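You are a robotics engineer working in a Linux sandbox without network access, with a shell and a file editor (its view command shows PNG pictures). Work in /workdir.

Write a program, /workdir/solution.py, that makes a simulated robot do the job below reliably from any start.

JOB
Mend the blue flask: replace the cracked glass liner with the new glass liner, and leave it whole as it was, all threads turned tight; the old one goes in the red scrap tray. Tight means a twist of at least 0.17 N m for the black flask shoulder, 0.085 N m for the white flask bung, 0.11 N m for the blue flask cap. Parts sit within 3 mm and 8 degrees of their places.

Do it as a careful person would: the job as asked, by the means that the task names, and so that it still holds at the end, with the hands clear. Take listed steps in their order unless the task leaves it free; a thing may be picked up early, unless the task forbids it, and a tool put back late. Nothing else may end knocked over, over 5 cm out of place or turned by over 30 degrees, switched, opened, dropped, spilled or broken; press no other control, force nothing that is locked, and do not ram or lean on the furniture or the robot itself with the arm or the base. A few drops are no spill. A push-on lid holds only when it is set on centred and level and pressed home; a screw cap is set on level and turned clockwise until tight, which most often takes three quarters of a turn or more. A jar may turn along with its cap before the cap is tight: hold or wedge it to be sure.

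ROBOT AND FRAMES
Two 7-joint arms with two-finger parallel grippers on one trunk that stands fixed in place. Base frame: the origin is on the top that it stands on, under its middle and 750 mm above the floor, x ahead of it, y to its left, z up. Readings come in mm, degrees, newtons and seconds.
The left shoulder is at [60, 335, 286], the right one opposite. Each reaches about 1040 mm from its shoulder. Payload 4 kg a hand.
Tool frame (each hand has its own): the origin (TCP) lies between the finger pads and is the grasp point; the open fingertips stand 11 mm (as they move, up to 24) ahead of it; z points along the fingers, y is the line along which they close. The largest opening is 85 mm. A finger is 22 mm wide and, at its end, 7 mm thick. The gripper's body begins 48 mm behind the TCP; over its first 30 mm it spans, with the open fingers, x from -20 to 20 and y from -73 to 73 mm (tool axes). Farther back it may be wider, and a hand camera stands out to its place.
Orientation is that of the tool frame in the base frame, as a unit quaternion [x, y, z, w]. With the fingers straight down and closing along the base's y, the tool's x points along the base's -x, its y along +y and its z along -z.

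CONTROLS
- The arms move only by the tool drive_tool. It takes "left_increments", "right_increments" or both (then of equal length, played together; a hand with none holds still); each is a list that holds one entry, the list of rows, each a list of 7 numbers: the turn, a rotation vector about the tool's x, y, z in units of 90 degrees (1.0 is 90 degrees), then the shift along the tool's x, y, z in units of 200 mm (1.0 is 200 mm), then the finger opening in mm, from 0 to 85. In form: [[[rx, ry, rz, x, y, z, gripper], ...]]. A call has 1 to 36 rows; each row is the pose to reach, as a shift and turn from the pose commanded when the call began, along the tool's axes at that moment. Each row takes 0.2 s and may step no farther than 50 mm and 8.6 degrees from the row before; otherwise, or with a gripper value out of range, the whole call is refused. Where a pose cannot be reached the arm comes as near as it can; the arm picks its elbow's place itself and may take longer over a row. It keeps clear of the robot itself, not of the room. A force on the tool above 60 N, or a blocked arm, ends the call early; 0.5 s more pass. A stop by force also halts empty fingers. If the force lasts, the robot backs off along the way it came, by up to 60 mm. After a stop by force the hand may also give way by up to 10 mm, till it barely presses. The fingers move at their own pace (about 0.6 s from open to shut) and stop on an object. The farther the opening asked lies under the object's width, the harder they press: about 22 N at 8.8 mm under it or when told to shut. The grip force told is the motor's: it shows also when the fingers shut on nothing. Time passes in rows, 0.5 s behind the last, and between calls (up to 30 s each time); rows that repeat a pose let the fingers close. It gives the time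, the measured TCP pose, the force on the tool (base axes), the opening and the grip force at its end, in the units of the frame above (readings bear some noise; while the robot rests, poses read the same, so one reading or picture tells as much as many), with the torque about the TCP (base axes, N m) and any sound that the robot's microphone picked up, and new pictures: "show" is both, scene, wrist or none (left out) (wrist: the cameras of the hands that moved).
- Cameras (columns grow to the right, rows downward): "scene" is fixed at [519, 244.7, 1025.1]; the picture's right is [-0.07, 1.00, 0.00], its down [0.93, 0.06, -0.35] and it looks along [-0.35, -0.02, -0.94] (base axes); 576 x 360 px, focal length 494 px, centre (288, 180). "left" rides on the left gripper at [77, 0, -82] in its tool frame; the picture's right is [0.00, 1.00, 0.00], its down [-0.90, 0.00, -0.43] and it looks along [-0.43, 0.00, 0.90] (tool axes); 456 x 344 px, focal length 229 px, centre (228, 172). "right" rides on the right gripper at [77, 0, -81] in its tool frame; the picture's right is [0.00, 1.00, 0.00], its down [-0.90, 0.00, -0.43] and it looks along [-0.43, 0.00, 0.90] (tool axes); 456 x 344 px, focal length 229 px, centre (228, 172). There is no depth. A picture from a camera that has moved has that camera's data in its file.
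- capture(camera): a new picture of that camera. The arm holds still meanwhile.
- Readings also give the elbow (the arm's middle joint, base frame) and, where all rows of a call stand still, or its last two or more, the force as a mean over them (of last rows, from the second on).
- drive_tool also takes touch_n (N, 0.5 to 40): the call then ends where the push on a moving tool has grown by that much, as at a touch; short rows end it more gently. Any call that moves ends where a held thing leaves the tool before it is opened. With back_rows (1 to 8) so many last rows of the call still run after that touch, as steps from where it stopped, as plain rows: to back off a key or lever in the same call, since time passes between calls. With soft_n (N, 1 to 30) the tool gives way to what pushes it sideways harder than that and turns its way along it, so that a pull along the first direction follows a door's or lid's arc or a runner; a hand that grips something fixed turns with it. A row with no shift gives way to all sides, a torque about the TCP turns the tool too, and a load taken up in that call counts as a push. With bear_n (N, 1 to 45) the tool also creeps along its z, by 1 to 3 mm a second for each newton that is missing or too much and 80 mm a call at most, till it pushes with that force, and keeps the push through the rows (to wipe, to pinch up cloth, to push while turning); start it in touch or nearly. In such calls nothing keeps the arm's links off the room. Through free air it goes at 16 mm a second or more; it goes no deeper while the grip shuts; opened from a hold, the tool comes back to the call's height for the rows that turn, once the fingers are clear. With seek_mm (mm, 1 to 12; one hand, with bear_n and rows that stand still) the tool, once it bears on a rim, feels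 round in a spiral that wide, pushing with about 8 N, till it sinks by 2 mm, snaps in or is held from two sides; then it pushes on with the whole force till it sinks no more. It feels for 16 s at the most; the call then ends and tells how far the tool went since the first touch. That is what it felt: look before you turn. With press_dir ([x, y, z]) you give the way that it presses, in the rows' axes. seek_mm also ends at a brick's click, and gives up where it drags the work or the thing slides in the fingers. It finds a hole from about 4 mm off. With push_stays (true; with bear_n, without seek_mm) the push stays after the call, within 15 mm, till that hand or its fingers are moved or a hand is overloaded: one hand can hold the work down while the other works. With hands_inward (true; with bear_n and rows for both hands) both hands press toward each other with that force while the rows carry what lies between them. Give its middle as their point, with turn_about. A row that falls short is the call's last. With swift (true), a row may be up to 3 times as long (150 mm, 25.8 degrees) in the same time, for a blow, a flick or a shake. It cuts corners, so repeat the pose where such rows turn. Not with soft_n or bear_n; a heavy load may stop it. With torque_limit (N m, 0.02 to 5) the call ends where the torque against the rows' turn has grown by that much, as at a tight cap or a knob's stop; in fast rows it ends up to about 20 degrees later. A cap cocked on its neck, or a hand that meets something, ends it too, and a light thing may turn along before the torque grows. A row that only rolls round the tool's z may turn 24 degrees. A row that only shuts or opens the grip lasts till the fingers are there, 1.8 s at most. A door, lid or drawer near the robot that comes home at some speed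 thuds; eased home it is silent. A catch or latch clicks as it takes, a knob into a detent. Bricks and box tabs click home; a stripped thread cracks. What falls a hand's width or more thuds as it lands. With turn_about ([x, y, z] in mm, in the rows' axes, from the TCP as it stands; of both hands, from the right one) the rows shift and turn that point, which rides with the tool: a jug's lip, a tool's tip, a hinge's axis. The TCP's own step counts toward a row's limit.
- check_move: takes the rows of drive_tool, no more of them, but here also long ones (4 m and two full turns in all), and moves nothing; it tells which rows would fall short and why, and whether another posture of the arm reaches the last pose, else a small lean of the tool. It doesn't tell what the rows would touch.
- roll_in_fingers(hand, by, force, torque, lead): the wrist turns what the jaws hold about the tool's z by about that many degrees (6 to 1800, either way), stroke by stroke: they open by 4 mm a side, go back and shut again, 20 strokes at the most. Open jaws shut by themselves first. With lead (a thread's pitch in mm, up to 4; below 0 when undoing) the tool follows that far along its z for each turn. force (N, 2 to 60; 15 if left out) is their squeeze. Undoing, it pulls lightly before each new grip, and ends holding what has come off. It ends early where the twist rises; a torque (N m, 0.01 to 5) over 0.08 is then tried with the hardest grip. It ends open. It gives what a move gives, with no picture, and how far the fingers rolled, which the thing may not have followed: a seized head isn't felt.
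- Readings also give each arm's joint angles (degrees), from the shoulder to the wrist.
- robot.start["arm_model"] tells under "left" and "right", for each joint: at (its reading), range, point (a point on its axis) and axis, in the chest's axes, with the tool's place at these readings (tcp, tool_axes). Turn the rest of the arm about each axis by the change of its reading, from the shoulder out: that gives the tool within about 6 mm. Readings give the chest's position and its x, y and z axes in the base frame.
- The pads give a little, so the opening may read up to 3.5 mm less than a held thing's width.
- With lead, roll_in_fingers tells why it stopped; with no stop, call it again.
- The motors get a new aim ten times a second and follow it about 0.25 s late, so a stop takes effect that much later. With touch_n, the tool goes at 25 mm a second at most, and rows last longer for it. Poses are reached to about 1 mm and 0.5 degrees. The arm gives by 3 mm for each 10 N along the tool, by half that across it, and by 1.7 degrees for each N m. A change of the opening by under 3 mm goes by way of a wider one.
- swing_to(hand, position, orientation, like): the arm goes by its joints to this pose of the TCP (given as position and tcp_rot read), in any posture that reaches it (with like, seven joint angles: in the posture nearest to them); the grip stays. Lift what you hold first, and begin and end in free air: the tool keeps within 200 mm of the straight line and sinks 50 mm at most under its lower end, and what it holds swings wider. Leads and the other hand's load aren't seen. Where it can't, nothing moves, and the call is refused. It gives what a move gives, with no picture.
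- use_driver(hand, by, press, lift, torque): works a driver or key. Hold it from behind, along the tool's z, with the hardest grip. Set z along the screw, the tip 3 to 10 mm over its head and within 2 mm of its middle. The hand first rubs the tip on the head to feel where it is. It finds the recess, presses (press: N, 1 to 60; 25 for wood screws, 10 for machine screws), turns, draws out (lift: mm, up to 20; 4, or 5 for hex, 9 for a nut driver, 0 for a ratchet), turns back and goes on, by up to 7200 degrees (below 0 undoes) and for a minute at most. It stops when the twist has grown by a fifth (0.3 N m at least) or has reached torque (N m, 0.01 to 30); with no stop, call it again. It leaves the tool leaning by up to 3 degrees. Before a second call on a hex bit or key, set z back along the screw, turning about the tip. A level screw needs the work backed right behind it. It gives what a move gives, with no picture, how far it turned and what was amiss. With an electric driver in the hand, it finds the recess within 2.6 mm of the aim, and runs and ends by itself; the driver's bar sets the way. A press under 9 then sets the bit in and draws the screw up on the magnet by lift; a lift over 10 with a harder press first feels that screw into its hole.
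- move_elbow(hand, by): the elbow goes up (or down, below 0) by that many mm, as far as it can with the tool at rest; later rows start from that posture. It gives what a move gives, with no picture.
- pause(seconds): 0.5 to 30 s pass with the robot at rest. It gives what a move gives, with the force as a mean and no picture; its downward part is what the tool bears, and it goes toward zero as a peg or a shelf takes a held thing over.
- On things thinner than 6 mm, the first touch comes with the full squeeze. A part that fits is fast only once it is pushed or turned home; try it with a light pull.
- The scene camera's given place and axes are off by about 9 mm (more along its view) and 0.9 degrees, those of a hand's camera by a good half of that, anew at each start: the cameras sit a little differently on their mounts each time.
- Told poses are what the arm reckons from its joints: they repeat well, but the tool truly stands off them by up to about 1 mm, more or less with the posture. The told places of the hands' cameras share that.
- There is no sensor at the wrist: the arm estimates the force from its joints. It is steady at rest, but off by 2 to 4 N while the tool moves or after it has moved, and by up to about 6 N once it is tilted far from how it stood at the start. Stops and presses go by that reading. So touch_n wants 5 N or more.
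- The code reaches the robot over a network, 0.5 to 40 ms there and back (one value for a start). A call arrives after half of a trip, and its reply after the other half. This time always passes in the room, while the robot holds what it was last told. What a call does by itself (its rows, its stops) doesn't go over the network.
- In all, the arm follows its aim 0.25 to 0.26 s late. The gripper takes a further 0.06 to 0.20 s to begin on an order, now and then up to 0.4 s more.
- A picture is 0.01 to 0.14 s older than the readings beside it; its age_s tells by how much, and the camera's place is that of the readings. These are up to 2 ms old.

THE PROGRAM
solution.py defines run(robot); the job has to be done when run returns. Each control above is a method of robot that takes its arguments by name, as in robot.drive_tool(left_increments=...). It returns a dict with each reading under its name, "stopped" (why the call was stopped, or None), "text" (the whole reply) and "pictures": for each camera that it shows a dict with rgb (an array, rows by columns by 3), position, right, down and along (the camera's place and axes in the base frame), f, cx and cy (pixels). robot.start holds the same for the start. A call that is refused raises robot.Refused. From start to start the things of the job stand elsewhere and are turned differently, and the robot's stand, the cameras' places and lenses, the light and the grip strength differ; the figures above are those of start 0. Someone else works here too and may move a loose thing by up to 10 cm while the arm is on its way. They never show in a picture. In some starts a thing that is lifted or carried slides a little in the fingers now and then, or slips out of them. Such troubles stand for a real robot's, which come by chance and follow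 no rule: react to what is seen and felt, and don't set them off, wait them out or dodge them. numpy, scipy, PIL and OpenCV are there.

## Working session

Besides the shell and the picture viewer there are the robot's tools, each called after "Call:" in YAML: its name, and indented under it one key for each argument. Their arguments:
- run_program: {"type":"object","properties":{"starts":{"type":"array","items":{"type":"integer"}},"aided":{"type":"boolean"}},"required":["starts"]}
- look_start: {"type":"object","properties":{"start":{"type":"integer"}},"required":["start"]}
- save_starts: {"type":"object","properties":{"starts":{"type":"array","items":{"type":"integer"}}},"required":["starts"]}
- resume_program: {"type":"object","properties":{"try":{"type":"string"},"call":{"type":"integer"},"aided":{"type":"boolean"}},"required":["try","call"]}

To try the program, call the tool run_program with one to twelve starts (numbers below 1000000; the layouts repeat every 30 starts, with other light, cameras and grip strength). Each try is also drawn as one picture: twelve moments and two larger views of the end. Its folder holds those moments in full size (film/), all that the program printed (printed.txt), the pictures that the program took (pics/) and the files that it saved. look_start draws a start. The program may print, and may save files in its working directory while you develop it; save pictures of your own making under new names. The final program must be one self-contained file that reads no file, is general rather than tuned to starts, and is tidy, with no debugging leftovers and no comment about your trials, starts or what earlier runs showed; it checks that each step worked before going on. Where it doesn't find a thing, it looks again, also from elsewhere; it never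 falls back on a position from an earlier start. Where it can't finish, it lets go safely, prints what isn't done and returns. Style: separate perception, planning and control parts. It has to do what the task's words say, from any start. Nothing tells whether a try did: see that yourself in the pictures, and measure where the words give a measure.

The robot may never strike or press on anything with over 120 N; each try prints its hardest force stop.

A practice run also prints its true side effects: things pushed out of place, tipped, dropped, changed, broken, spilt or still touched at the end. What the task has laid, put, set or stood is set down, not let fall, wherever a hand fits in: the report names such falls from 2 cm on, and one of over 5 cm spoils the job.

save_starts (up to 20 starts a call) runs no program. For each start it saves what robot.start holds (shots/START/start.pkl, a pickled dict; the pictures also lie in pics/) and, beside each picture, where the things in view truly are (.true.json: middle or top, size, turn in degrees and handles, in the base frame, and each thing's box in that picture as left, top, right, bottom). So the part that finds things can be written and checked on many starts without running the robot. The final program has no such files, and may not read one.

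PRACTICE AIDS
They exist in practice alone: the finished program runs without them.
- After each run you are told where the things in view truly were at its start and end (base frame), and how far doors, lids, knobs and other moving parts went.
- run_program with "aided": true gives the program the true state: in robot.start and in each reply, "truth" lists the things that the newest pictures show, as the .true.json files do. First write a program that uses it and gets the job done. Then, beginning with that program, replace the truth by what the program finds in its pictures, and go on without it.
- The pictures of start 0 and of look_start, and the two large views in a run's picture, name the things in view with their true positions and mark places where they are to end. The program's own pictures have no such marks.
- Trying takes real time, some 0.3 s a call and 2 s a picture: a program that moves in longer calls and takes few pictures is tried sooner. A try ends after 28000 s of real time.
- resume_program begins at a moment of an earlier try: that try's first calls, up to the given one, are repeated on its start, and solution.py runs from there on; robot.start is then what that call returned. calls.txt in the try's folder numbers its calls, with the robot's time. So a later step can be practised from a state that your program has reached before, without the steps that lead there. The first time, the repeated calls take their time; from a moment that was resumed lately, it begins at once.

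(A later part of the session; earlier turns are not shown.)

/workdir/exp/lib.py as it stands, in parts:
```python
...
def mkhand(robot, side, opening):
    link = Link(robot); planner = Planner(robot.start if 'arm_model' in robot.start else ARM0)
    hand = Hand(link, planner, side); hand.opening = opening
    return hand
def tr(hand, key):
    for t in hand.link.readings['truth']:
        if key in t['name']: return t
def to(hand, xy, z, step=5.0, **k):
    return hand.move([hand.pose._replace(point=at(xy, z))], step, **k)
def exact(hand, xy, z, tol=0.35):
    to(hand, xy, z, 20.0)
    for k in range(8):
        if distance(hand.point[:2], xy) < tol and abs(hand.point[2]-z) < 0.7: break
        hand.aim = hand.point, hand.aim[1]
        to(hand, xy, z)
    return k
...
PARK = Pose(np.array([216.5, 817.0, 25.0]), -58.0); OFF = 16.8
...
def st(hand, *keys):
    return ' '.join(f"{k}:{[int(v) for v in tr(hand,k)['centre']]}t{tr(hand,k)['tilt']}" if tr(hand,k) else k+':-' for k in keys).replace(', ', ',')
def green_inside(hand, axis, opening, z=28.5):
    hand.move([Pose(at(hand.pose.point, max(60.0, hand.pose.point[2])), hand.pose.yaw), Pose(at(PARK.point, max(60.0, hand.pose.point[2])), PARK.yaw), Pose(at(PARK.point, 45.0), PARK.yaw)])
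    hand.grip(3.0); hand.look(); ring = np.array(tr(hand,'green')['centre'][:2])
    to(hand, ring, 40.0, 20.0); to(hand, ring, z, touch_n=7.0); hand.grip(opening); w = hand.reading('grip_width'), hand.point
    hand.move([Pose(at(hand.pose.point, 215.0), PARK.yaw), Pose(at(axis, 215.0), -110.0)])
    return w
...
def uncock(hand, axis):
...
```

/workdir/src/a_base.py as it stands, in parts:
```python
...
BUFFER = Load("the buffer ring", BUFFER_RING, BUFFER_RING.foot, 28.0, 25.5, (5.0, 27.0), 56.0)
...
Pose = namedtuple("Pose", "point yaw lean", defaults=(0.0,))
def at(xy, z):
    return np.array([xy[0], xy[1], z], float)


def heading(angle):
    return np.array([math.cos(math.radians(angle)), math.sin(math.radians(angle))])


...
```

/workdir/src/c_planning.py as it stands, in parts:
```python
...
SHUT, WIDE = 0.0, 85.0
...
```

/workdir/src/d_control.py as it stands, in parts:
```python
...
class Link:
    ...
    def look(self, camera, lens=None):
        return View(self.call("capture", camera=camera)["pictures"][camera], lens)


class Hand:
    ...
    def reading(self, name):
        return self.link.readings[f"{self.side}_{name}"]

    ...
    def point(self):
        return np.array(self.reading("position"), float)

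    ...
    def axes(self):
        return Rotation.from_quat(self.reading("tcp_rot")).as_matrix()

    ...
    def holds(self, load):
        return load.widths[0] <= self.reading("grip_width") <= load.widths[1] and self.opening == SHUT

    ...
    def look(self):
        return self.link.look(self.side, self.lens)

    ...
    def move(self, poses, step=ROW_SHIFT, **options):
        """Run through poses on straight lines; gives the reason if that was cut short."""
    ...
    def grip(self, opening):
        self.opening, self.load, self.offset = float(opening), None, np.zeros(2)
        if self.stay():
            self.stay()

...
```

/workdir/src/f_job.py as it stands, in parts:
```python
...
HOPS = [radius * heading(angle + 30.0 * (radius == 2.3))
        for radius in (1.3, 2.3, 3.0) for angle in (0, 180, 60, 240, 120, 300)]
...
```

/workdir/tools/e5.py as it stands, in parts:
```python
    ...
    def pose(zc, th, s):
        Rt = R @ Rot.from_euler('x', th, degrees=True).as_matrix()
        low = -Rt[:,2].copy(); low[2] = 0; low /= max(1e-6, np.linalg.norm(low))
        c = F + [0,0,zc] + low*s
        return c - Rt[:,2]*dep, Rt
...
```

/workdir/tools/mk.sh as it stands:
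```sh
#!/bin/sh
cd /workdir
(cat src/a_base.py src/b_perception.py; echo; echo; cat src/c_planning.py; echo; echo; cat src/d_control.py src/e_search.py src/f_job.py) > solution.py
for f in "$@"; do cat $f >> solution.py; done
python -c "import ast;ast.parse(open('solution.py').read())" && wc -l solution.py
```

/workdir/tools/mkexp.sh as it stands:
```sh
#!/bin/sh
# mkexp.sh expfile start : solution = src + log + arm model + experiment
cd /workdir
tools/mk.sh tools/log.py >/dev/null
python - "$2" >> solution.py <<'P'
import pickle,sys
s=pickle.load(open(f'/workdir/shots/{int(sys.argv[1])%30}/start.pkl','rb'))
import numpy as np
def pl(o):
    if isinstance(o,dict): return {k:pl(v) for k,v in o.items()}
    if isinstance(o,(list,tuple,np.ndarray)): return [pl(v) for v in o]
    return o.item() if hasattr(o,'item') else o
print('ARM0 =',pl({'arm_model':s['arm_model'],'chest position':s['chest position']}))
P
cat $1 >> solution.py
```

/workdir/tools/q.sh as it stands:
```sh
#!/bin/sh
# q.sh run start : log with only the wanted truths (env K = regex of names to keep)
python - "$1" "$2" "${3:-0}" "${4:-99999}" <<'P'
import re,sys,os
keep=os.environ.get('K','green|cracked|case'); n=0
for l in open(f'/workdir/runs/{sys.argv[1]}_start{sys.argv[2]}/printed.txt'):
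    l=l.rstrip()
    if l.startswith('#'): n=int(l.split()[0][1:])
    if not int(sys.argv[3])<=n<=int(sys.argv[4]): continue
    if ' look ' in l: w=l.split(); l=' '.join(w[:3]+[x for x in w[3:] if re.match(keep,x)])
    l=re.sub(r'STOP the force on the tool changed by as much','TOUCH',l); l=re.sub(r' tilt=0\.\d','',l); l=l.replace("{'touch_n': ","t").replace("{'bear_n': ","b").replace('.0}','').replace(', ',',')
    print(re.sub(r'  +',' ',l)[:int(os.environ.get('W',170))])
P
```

```bash
cd /workdir && cat > exp/e15.py <<'P'
def put_on(hand, axis):
    w = green_inside(hand, axis, 15.5, 29.0); hand.look()
    if tr(hand,'green')['centre'][2] < 100: print('RESULT not held', w); return False
    for hop in [np.zeros(2)] + HOPS:
        xy = axis + 0.7*hop
        exact(hand, xy, 196.0, 0.5)
        s = to(hand, xy, 184.0, 2.0, touch_n=6.0); q = hand.point
        if q[2] < 191.0: break
        print('RESULT   hop', (q[:2]-axis).round(1), q[2])
        hand.pose = hand.pose._replace(point=at(xy, q[2]))
    hand.grip(9.0); to(hand, hand.point[:2], 210.0); hand.look()
    print('RESULT on', (q[:2]-axis).round(1), q[2], st(hand,'green','new'))
    return True
def run(robot):
    hand = mkhand(robot, 'left', 56.0); axis = np.array([175.3, 648.6])
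    hand.pose = Pose(hand.point, PARK.yaw)
    for w, r, a in ((36.5,0,0),(36.5,1.8,0),(36.5,1.8,90),(37.5,0,0),(37.5,1.8,180),(37.5,1.8,270),(34.5,1.8,0),(34.5,1.8,90)):
        if not put_on(hand, axis): continue
        g = tr(hand,'green')
        if g['centre'][2] > 150 and g['tilt'] > 15:
            if not uncock(hand, axis): break
            continue
        X, Y = hand.axes[:2, 0], hand.axes[:2, 1]
        for tries in range(3):
            xy = axis + (r if not tries else 0)*(heading(a)[0]*X + heading(a)[1]*Y)
            hand.grip(46.0); to(hand, xy, 205.0, 20.0); to(hand, xy, 159.5, touch_n=7.0); hand.grip(w if not tries else 34.5)
            out = [f"w{hand.reading('grip_width')}"]
            for z in (178.0, 184.0, 191.0, 198.0):
                s = to(hand, xy, z, 6.0)
                if s: to(hand, xy, z, 6.0)
                hand.look(); out.append(f"{z:.0f}{'*' if s else ''} w{hand.reading('grip_width')} {st(hand,'green','new')}")
            print('RESULT off', w, r, a, ' | '.join(out))
            g = tr(hand,'green')
            if g['centre'][2] > 174 and tr(hand,'new')['centre'][2] < 93: break
            to(hand, xy, 180.0)
        else: return
        hand.move([Pose(at(axis, 215.0), -110.0), Pose(at(PARK.point, 215.0), PARK.yaw), Pose(at(PARK.point, 40.0), PARK.yaw)])
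        to(hand, PARK.point[:2], 22.0, touch_n=6.0); hand.grip(50.0)
P
cat exp/lib.py exp/e15.py > exp/cur.py; tools/mkexp.sh exp/cur.py 8
```

```text
(no output)
```

Call:
resume_program:
  try: "035_start8"
  call: 140
  aided: true

```text
start 8: the program ran to its end; ended at 325 s after 58 calls; force stops 0; side effects: fl buffer is still touched; picture: runs/052_start8/film.png
truly, at the start (base frame, mm): new glass liner middle [58.0, 685.0, 75.0], turned 60.0 degrees; black flask shoulder middle [175.0, 650.0, 146.0], turned 90.0 degrees; blue flask cap middle [175.0, 650.0, 171.0], turned 90.0 degrees; scrap tray top [270.0, 355.0, 4.0], turned 115.0 degrees; address label middle [144.0, 120.0, 75.0], turned 90.0 degrees; brown mailer right inner wall middle [233.0, -19.0, 2.0], turned to 0.0 degrees (shut 90.0, open 0.0); brown mailer right front ear middle [329.0, -107.0, 2.0], turned to -0.0 degrees (shut 90.0, open 0.0); brown mailer right wall top middle [233.0, -57.0, 2.0], turned to 0.0 degrees (shut 90.0, open 0.0); brown mailer right outer wall middle [233.0, -96.0, 2.0], turned to 0.0 degrees (shut 90.0, open 0.0); label feeder middle [104.0, 120.0, 38.0], turned 90.0 degrees; blue flask case middle [175.0, 650.0, 69.0], turned 90.0 degrees; brown mailer front wall middle [330.0, -230.0, 2.0], turned to 0.0 degrees (shut 90.0, open 0.0); flask leaflet middle [-104.0, 533.0, 133.0], turned 89.0 degrees; brown mailer right back ear middle [137.0, -107.0, 2.0], turned to 0.0 degrees (shut 90.0, open 0.0); brown mailer middle [233.0, -230.0, 2.0], turned 90.0 degrees
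truly, at the end (base frame, mm): new glass liner middle [175.0, 649.0, 91.0], turned 162.0 degrees; green buffer ring middle [171.0, 639.0, 160.0], turned 131.0 degrees; yellow centring ring middle [288.0, 580.0, 5.0], turned -28.0 degrees; orange lip seal middle [288.0, 580.0, 16.0], turned -28.0 degrees; black flask shoulder middle [273.0, 734.0, 26.0], turned 51.0 degrees; blue flask cap middle [273.0, 734.0, 51.0], turned 51.0 degrees; cracked glass liner middle [266.0, 359.0, 79.0], turned 3.0 degrees; scrap tray top [270.0, 355.0, 4.0], turned 115.0 degrees; blue flask case middle [175.0, 649.0, 69.0], turned 104.0 degrees; flask leaflet middle [-104.0, 533.0, 133.0], turned 89.0 degrees; red scrap tray middle [270.0, 355.0, 18.0], turned 115.0 degrees; red stopper box middle [215.0, -570.0, 14.0], turned 174.0 degrees
truly, parts that move: brown mailer right inner wall turns from 90 (shut) to 0 (open) degrees: 0 at the start, 0 to 0 on the way, 0 at the end; brown mailer right front ear turns from 90 (shut) to 0 (open) degrees: -0 at the start, -0 to -0 on the way, -0 at the end; brown mailer right wall top turns from 90 (shut) to 0 (open) degrees: 0 at the start, 0 to 0 on the way, 0 at the end; brown mailer right outer wall turns from 90 (shut) to 0 (open) degrees: 0 at the start, 0 to 0 on the way, 0 at the end; brown mailer front wall turns from 90 (shut) to 0 (open) degrees: 0 at the start, 0 to 0 on the way, 0 at the end; brown mailer right back ear turns from 90 (shut) to 0 (open) degrees: 0 at the start, 0 to 0 on the way, 0 at the end
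:[270,355,18]y115t0
RESULT off 36.5 0 0 w39.9 | 178* w39.9 green:[172,640,164]t53 new:[174,649,91]t0 | 184 w39.9 green:[172,640,169]t53 new:[174,649,91]t0 | 191 w38.0 green:[172,640,174]t52 new:[174,649,91]t0 | 198* w39.3 green:[172,640,172]t52 new:[174,649,91]t0
#44 [312.1] l n=4  p=[175.1, 649.3, 184.3] yaw=-110 tilt=0.1 F=[-0.7, 0.0, 10.8] w=39.3  
#45 [313.5] l n=1  p=[175.0, 649.1, 184.4] yaw=-110 tilt=0.1 F=[-0.7, 2.1, 1.9] w=46.4  
#46 [314.4] l n=2  p=[175.4, 648.2, 205.5] yaw=-110 tilt=0.1 F=[-1.6, 0.7, -0.3] w=46.4  
#47 [316.9] l n=10 {'touch_n': 7.0} p=[175.0, 648.5, 158.9] yaw=-110 tilt=0.2 F=[-0.1, 1.6, 1.7] w=46.4  
#48 [318.0] l n=1  p=[175.0, 648.5, 160.7] yaw=-110 tilt=0.1 F=[-2.1, 0.7, 3.6] w=39.3  
#49 [319.7] l n=4  p=[175.7, 648.9, 177.9] yaw=-110 tilt=0.1 F=[-1.2, 1.8, 0.1] w=38.0 STOP the held thing left the tool; the comman 
#50 [320.9] l n=1  p=[175.1, 648.1, 178.0] yaw=-110 tilt=0.1 F=[-0.3, 2.4, 0.5] w=39.3  
#51 look left new:[175,649,91]y163t0 green:[171,639,161]y130t55 yellow:[288,580,5]y-28t0 orange:[288,580,16]y-28t0 shoulder:[273,734,26]y51t0 cap:[273,734,51]y51t0 cracked:[266,359,79]y3t0 case:[175,649,69]y104t0 tray:[270,355,18]y115t0
#52 [321.6] l n=1  p=[175.1, 648.1, 184.2] yaw=-110 tilt=0.1 F=[-1.7, 0.8, -0.2] w=39.3  
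#53 look left new:[175,649,91]y163t0 green:[171,639,168]y130t55 yellow:[288,580,5]y-28t0 orange:[288,580,16]y-28t0 shoulder:[273,734,26]y51t0 cap:[273,734,51]y51t0 cracked:[266,359,79]y3t0 case:[175,649,69]y104t0 tray:[270,355,18]y115t0
#54 [322.6] l n=2  p=[175.5, 648.8, 191.1] yaw=-110 tilt=0.1 F=[-1.9, 0.5, 0.1] w=38.0  
#55 look left new:[175,649,91]y163t0 green:[172,639,174]y130t55 yellow:[288,580,5]y-28t0 orange:[288,580,16]y-28t0 shoulder:[273,734,26]y51t0 cap:[273,734,51]y51t0 cracked:[266,359,79]y3t0 case:[175,649,69]y104t0 tray:[270,355,18]y115t0
#56 [323.6] l n=2  p=[175.2, 648.4, 198.1] yaw=-110 tilt=0.1 F=[-0.6, 0.9, 0.1] w=35.3  
#57 look left new:[175,649,91]y163t0 green:[172,639,173]y130t55 yellow:[288,580,5]y-28t0 orange:[288,580,16]y-28t0 shoulder:[273,734,26]y51t0 cap:[273,734,51]y51t0 cracked:[266,359,79]y3t0 case:[175,649,69]y104t0 tray:[270,355,18]y115t0
RESULT off 36.5 0 0 w39.3 | 178* w39.3 green:[171,639,161]t55 new:[175,649,91]t0 | 184 w39.3 green:[171,639,168]t55 new:[175,649,91]t0 | 191 w38.0 green:[172,639,174]t55 new:[175,649,91]t0 | 198 w35.3 green:[172,639,173]t55 new:[175,649,91]t0
#58 [324.9] l n=4  p=[175.1, 649.0, 183.6] yaw=-110 tilt=0.1 F=[-1.5, 1.0, 11.8] w=38.9
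```

```bash
cd /workdir && K='green|new' tools/q.sh 052 8 | cut -c1-170 | head -60
```

```text
#1 [271.7] l n=3 p=[216.5,818.1,45.8] yaw=-58 F=[-1.1,0.8,1.2] w=56.5
#2 [272.8] l n=1 p=[216.5,817.9,45.0] yaw=-58 F=[-1.3,1.8,0.7] w=2.1
#3 look left new:[175,649,91]y160t0 green:[216,818,5]y158t0
#4 [273.6] l n=1 p=[216.2,818.3,40.0] yaw=-58 F=[-0.4,1.4,1.7] w=2.1
#5 [274.7] l n=3 t7 p=[216.2,818.3,28.7] yaw=-58 F=[-1.9,1.0,2.3] w=2.1
#6 [275.6] l n=1 p=[215.3,818.8,29.6] yaw=-58 F=[-0.1,0.7,0.6] w=14.5
#7 [278.5] l n=12 p=[175.9,648.9,215.8] yaw=-110 F=[-1.3,2.3,1.2] w=14.5
#8 look left new:[175,649,91]y160t0 green:[176,650,192]y114t1
#9 [279.2] l n=1 p=[175.8,648.9,196.2] yaw=-110 F=[-1.2,2.6,0.8] w=14.5
#10 [279.9] l n=1 p=[175.9,649.0,196.2] yaw=-110 F=[-2.0,2.7,0.6] w=14.5
#11 [280.6] l n=1 p=[175.2,648.4,196.1] yaw=-110 F=[-1.4,2.2,0.4] w=14.5
#12 [282.2] l n=6 t6 p=[174.9,648.4,190.0] yaw=-110 F=[-0.9,2.4,2.8] w=14.5 TOUCH
#13 [283.1] l n=1 p=[175.1,648.3,190.4] yaw=-110 F=[-0.9,1.6,2.0] w=8.8
#14 [284.6] l n=5 p=[175.3,648.4,209.3] yaw=-110 F=[-0.8,1.7,0.7] w=8.8
#15 look left new:[175,649,91]y160t0 green:[175,649,143]y114t0
RESULT on [-0.4 -0.2] 190.0 green:[175,649,143]t0 new:[175,649,91]t0
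#16 [285.8] l n=1 p=[175.4,648.1,210.4] yaw=-110 F=[-0.6,0.5,-0.8] w=45.6
#17 [286.5] l n=1 p=[175.5,648.3,205.0] yaw=-110 F=[-2.1,1.0,1.6] w=45.6
#18 [289.0] l n=10 t7 p=[175.2,648.4,158.9] yaw=-110 F=[-1.9,1.0,2.6] w=45.6
#19 [290.1] l n=1 p=[175.0,648.8,160.3] yaw=-110 F=[-1.7,2.0,4.1] w=39.3
#20 [291.4] l n=4 p=[175.1,648.5,178.3] yaw=-110 F=[-1.1,1.8,1.0] w=39.3
#21 look left new:[175,649,91]y160t0 green:[175,648,162]y115t0
#22 [292.1] l n=1 p=[175.1,648.4,183.3] yaw=-110 F=[-1.1,0.8,-1.0] w=37.6
#23 look left new:[175,649,91]y160t0 green:[175,648,166]y115t0
#24 [294.0] l n=2 p=[175.5,649.5,191.2] yaw=-110 F=[-2.1,1.2,0.9] w=37.6 STOP the held thing left the tool; the comman
#25 [294.7] l n=1 p=[175.5,648.0,191.3] yaw=-110 F=[-2.1,1.9,1.0] w=37.6
#26 look left new:[175,649,91]y161t1 green:[175,648,168]y115t1
#27 [296.1] l n=2 p=[175.4,648.2,198.1] yaw=-110 F=[-0.2,2.2,-0.1] w=36.8
#28 look left new:[175,650,91]y161t0 green:[176,646,164]y115t30
RESULT off 36.5 0 0 w39.3 | 178 w39.3 green:[175,648,162]t0 new:[175,649,91]t0 | 184 w37.6 green:[175,648,166]t0 new:[175,649,91]t0 | 191* w37.6 green:[175,648,168]t1 new
#29 [298.0] l n=4 p=[176.4,649.0,185.0] yaw=-110 F=[-1.5,-0.3,13.5] w=39.3
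#30 [299.8] l n=1 p=[176.6,648.7,185.5] yaw=-110 F=[-1.2,1.1,2.5] w=46.4
#31 [300.7] l n=2 p=[175.0,648.1,205.6] yaw=-110 F=[0.0,1.8,-0.1] w=46.4
#32 [303.2] l n=10 t7 p=[175.4,648.6,159.6] yaw=-110 F=[-1.0,1.9,3.4] w=46.4
#33 [304.3] l n=1 p=[175.5,648.6,160.7] yaw=-110 F=[-1.2,1.3,4.6] w=39.9
#34 [305.9] l n=4 p=[175.6,648.1,177.7] yaw=-110 F=[-1.3,1.5,-0.5] w=48.3 STOP the held thing left the tool; the comman
#35 [307.1] l n=1 p=[175.3,648.3,177.7] yaw=-110 F=[-1.1,0.8,0.9] w=39.9
#36 look left new:[174,649,91]y163t0 green:[172,640,164]y136t53
#37 [307.8] l n=1 p=[175.6,648.6,183.4] yaw=-110 F=[-0.9,1.6,0.9] w=39.9
#38 look left new:[174,649,91]y163t0 green:[172,640,169]y136t53
#39 [308.8] l n=2 p=[175.5,648.4,190.6] yaw=-110 F=[0.1,0.6,0.6] w=38.0
#40 look left new:[174,649,91]y163t0 green:[172,640,174]y136t52
#41 [310.1] l n=2 p=[175.2,648.7,197.4] yaw=-110 F=[-0.6,2.2,0.0] w=38.4 STOP the held thing left the tool; the comman
#42 [310.8] l n=1 p=[175.2,648.7,197.4] yaw=-110 F=[-0.7,1.9,-0.1] w=39.3
#43 look left new:[174,649,91]y163t0 green:[172,640,172]y133t52
RESULT off 36.5 0 0 w39.9 | 178* w39.9 green:[172,640,164]t53 new:[174,649,91]t0 | 184 w39.9 green:[172,640,169]t53 new:[174,649,91]t0 | 191 w38.0 green:[172,640,174]t52 
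#44 [312.1] l n=4 p=[175.1,649.3,184.3] yaw=-110 F=[-0.7,0.0,10.8] w=39.3
#45 [313.5] l n=1 p=[175.0,649.1,184.4] yaw=-110 F=[-0.7,2.1,1.9] w=46.4
#46 [314.4] l n=2 p=[175.4,648.2,205.5] yaw=-110 F=[-1.6,0.7,-0.3] w=46.4
#47 [316.9] l n=10 t7 p=[175.0,648.5,158.9] yaw=-110 F=[-0.1,1.6,1.7] w=46.4
#48 [318.0] l n=1 p=[175.0,648.5,160.7] yaw=-110 F=[-2.1,0.7,3.6] w=39.3
#49 [319.7] l n=4 p=[175.7,648.9,177.9] yaw=-110 F=[-1.2,1.8,0.1] w=38.0 STOP the held thing left the tool; the comman
#50 [320.9] l n=1 p=[175.1,648.1,178.0] yaw=-110 F=[-0.3,2.4,0.5] w=39.3
#51 look left new:[175,649,91]y163t0 green:[171,639,161]y130t55
#52 [321.6] l n=1 p=[175.1,648.1,184.2] yaw=-110 F=[-1.7,0.8,-0.2] w=39.3
#53 look left new:[175,649,91]y163t0 green:[171,639,168]y130t55
#54 [322.6] l n=2 p=[175.5,648.8,191.1] yaw=-110 F=[-1.9,0.5,0.1] w=38.0
#55 look left new:[175,649,91]y163t0 green:[172,639,174]y130t55
#56 [323.6] l n=2 p=[175.2,648.4,198.1] yaw=-110 F=[-0.6,0.9,0.1] w=35.3
#57 look left new:[175,649,91]y163t0 green:[172,639,173]y130t55
```

```bash
cd /workdir && python - <<'P'
s=open('exp/e15.py').read()
head=s[:s.index('def run')]
open('exp/lib.py','a').write(head)
open('exp/e16.py','w').write('''
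def run(robot):
    hand = mkhand(robot, 'left', 56.0); axis = np.array([175.3, 648.6])
    hand.pose = Pose(hand.point, PARK.yaw)
    for w, r, a in ((34.5,0,0),(34.5,1.8,0),(34.5,1.8,90),(33,1.8,180),(33,1.8,270),(36,0,0),(0,0,0),(34.5,2.5,180),(34.5,2.5,45),(36,1.8,0)):
        if not put_on(hand, axis): continue
        g = tr(hand,'green')
        if g['centre'][2] > 150 and g['tilt'] > 15:
            if not uncock(hand, axis): break
            continue
        X, Y = hand.axes[:2, 0], hand.axes[:2, 1]
        xy = axis + r*(heading(a)[0]*X + heading(a)[1]*Y)
        hand.grip(46.0); to(hand, xy, 205.0, 20.0); to(hand, xy, 159.5, touch_n=7.0); hand.grip(w)
        out = [f"w{hand.reading('grip_width')}"]
        to(hand, xy, 166.0)
        s = hand.move([hand.pose._replace(point=at(xy, 201.0))]*2)
        hand.look(); out.append(f"{hand.point[2]}{'*' if s else ''} w{hand.reading('grip_width')} {st(hand,'green','new')}")
        hand.grip(SHUT)
        hand.look(); out.append(f"w{hand.reading('grip_width')} {st(hand,'green','new')}")
        print('RESULT off', w, r, a, ' | '.join(out))
        if not hand.holds(BUFFER): return
        hand.move([Pose(at(axis, 215.0), -110.0), Pose(at(PARK.point, 215.0), PARK.yaw), Pose(at(PARK.point, 40.0), PARK.yaw)])
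        to(hand, PARK.point[:2], 20.0, touch_n=6.0); print('RESULT park', hand.point[2]); hand.grip(50.0)
''')
P
cat exp/lib.py exp/e16.py > exp/cur.py; tools/mkexp.sh exp/cur.py 8
```

```text
(no output)
```

Call:
resume_program:
  try: "035_start8"
  call: 140
  aided: true

```text
start 8: the program ran to its end; ended at 293 s after 24 calls; force stops 0; side effects: none; picture: runs/053_start8/film.png
truly, at the start (base frame, mm): new glass liner middle [58.0, 685.0, 75.0], turned 60.0 degrees; black flask shoulder middle [175.0, 650.0, 146.0], turned 90.0 degrees; blue flask cap middle [175.0, 650.0, 171.0], turned 90.0 degrees; scrap tray top [270.0, 355.0, 4.0], turned 115.0 degrees; address label middle [144.0, 120.0, 75.0], turned 90.0 degrees; brown mailer right inner wall middle [233.0, -19.0, 2.0], turned to 0.0 degrees (shut 90.0, open 0.0); brown mailer right front ear middle [329.0, -107.0, 2.0], turned to -0.0 degrees (shut 90.0, open 0.0); brown mailer right wall top middle [233.0, -57.0, 2.0], turned to 0.0 degrees (shut 90.0, open 0.0); brown mailer right outer wall middle [233.0, -96.0, 2.0], turned to 0.0 degrees (shut 90.0, open 0.0); label feeder middle [104.0, 120.0, 38.0], turned 90.0 degrees; blue flask case middle [175.0, 650.0, 69.0], turned 90.0 degrees; brown mailer front wall middle [330.0, -230.0, 2.0], turned to 0.0 degrees (shut 90.0, open 0.0); flask leaflet middle [-104.0, 533.0, 133.0], turned 89.0 degrees; brown mailer right back ear middle [137.0, -107.0, 2.0], turned to 0.0 degrees (shut 90.0, open 0.0); brown mailer middle [233.0, -230.0, 2.0], turned 90.0 degrees
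truly, at the end (base frame, mm): new glass liner middle [175.0, 650.0, 91.0], turned 163.0 degrees; green buffer ring middle [175.0, 649.0, 164.0], turned 109.0 degrees; yellow centring ring middle [288.0, 580.0, 5.0], turned -28.0 degrees; orange lip seal middle [288.0, 580.0, 16.0], turned -28.0 degrees; black flask shoulder middle [273.0, 734.0, 26.0], turned 51.0 degrees; blue flask cap middle [273.0, 734.0, 51.0], turned 51.0 degrees; cracked glass liner middle [266.0, 359.0, 79.0], turned 3.0 degrees; scrap tray top [270.0, 355.0, 4.0], turned 115.0 degrees; blue flask case middle [174.0, 650.0, 69.0], turned 105.0 degrees; flask leaflet middle [-104.0, 533.0, 133.0], turned 89.0 degrees; red scrap tray middle [270.0, 355.0, 18.0], turned 115.0 degrees; red stopper box middle [215.0, -570.0, 14.0], turned 174.0 degrees
truly, parts that move: brown mailer right inner wall turns from 90 (shut) to 0 (open) degrees: 0 at the start, 0 to 0 on the way, 0 at the end; brown mailer right front ear turns from 90 (shut) to 0 (open) degrees: -0 at the start, -0 to -0 on the way, -0 at the end; brown mailer right wall top turns from 90 (shut) to 0 (open) degrees: 0 at the start, 0 to 0 on the way, 0 at the end; brown mailer right outer wall turns from 90 (shut) to 0 (open) degrees: 0 at the start, 0 to 0 on the way, 0 at the end; brown mailer front wall turns from 90 (shut) to 0 (open) degrees: 0 at the start, 0 to 0 on the way, 0 at the end; brown mailer right back ear turns from 90 (shut) to 0 (open) degrees: 0 at the start, 0 to 0 on the way, 0 at the end
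] l n=12  p=[175.9, 648.8, 215.4] yaw=-110 tilt=0.4 F=[-0.9, 2.5, 1.2] w=14.1  
#8 look left new:[175,649,91]y160t0 green:[176,650,191]y111t1 yellow:[288,580,5]y-28t0 orange:[288,580,16]y-28t0 shoulder:[273,734,26]y51t0 cap:[273,734,51]y51t0 cracked:[266,359,79]y3t0 case:[175,649,69]y104t0 tray:[270,355,18]y115t0
#9 [279.3] l n=1  p=[176.0, 649.2, 195.9] yaw=-110 tilt=0.1 F=[-1.6, 2.6, 0.5] w=14.1  
#10 [280.0] l n=1  p=[175.4, 648.4, 196.4] yaw=-110 tilt=0.1 F=[-2.2, 3.1, 1.2] w=14.1  
#11 [281.6] l n=6 {'touch_n': 6.0} p=[175.3, 648.6, 190.0] yaw=-110 tilt=0.1 F=[-1.8, 1.6, 3.2] w=14.1 STOP the force on the tool changed by as much 
#12 [282.6] l n=1  p=[175.5, 648.6, 190.4] yaw=-110 tilt=0.0 F=[-0.3, 2.8, 2.7] w=8.4  
#13 [284.1] l n=5  p=[175.9, 649.1, 210.2] yaw=-110 tilt=0.1 F=[-2.0, 1.0, -1.0] w=8.4  
#14 look left new:[175,649,91]y160t0 green:[175,649,143]y110t0 yellow:[288,580,5]y-28t0 orange:[288,580,16]y-28t0 shoulder:[273,734,26]y51t0 cap:[273,734,51]y51t0 cracked:[266,359,79]y3t0 case:[175,649,69]y104t0 tray:[270,355,18]y115t0
RESULT on [0. 0.] 190.0 green:[175,649,143]t0 new:[175,649,91]t0
#15 [285.2] l n=1  p=[175.6, 648.5, 209.6] yaw=-110 tilt=0.1 F=[-1.2, 1.3, -0.3] w=46.4  
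#16 [285.9] l n=1  p=[175.6, 648.4, 205.1] yaw=-110 tilt=0.1 F=[-0.8, 2.0, 2.2] w=46.4  
#17 [288.4] l n=10 {'touch_n': 7.0} p=[175.3, 648.7, 159.5] yaw=-110 tilt=0.1 F=[-0.1, 0.5, 4.1] w=46.4  
#18 [289.4] l n=1  p=[175.4, 648.8, 159.8] yaw=-110 tilt=0.2 F=[-2.0, 0.7, 5.5] w=39.7  
#19 [290.3] l n=2  p=[175.4, 648.7, 165.9] yaw=-110 tilt=0.1 F=[-2.1, 1.8, -0.5] w=39.7  
#20 [291.2] l n=2  p=[175.1, 648.3, 201.0] yaw=-110 tilt=0.1 F=[-1.0, 1.4, -0.4] w=38.0  
#21 look left new:[174,649,105]y161t1 green:[175,648,182]y111t1 yellow:[288,580,5]y-28t0 orange:[288,580,16]y-28t0 shoulder:[273,734,26]y51t0 cap:[273,734,51]y51t0 cracked:[266,359,79]y3t0 case:[175,649,69]y104t0 tray:[270,355,18]y115t0
#22 [292.7] l n=1  p=[175.2, 648.3, 200.8] yaw=-110 tilt=0.0 F=[-1.2, 0.8, 0.4] w=0.0 STOP the held thing left the tool; the comman 
#23 [293.4] l n=1  p=[175.2, 648.3, 200.8] yaw=-110 tilt=0.0 F=[-1.6, 0.4, 0.6] w=0.0  
#24 look left new:[175,650,91]y163t0 green:[175,649,164]y109t18 yellow:[288,580,5]y-28t0 orange:[288,580,16]y-28t0 shoulder:[273,734,26]y51t0 cap:[273,734,51]y51t0 cracked:[266,359,79]y3t0 case:[174,650,69]y105t0 tray:[270,355,18]y115t0
RESULT off 34.5 0 0 w39.7 | 201.0 w38.0 green:[175,648,182]t1 new:[174,649,105]t1 | w0.0 green:[175,649,164]t18 new:[175,650,91]t0
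```

```bash
cd /workdir && grep RESULT runs/053_start8/printed.txt
```

```text
RESULT on [0. 0.] 190.0 green:[175,649,143]t0 new:[175,649,91]t0
RESULT off 34.5 0 0 w39.7 | 201.0 w38.0 green:[175,648,182]t1 new:[174,649,105]t1 | w0.0 green:[175,649,164]t18 new:[175,650,91]t0
```

```bash
cd /workdir && for r in runs/01[1-9]_* runs/02[0-8]_*; do echo "== $r $(wc -l < $r/printed.txt) $(tail -1 $r/calls.txt | cut -c1-60)"; done; for r in 011_start9 012_start9; do echo == $r; grep -n "green" runs/$r/printed.txt | cut -c1-260 | head -12; done
```

```text
== runs/011_start9 56 120 232.8 s capture
== runs/012_start9 33 133 246.5 s capture
== runs/013_start9 41 56 144.0 s capture
== runs/014_start9 9 56 111.5 s capture
== runs/015_start9 9 97 235.5 s capture
== runs/016_start22 50 53 67.7 s capture
== runs/017_start22 32 22047 20087.6 s drive_tool
== runs/018_start22 29 96 111.4 s capture
== runs/019_start22 38 127 147.4 s capture
== runs/020_start22 6 87 109.4 s capture
== runs/021_start22 11 96 114.9 s drive_tool
== runs/022_start22 33 123 135.4 s drive_tool
== runs/023_start22 4 88 110.9 s drive_tool
== runs/024_start22 23 119 137.3 s drive_tool
== runs/025_start22 10 94 116.0 s drive_tool
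== runs/026_start22 27 94 116.8 s drive_tool
== runs/027_start22 8 92 113.6 s drive_tool
== runs/028_start22 30 135 179.8 s drive_tool
== 011_start9
43:       green buffer ring [177.0, -52.0, 143.0] [40.0, 40.0, 9.0] 90.0 1 [139.0, 148.0]
52:       green buffer ring [175.0, -51.0, 143.0] [40.0, 40.0, 9.0] 90.0 0 [139.0, 148.0]
== 012_start9
3:       green buffer ring [174.0, -51.0, 143.0] [40.0, 40.0, 9.0] 89.0 0 [139.0, 148.0]
17:       green buffer ring [175.0, -51.0, 143.0] [40.0, 40.0, 9.0] 89.0 0 [138.0, 148.0]
19:       green buffer ring [174.0, -51.0, 146.0] [40.0, 40.0, 9.0] 89.0 0 [142.0, 151.0]
23:       green buffer ring [175.0, -52.0, 150.0] [40.0, 40.0, 9.0] 89.0 0 [146.0, 155.0]
27:       green buffer ring [175.0, -51.0, 157.0] [40.0, 40.0, 9.0] 89.0 0 [153.0, 162.0]
31:       green buffer ring [174.0, -51.0, 143.0] [40.0, 40.0, 9.0] 89.0 0 [139.0, 148.0]
```

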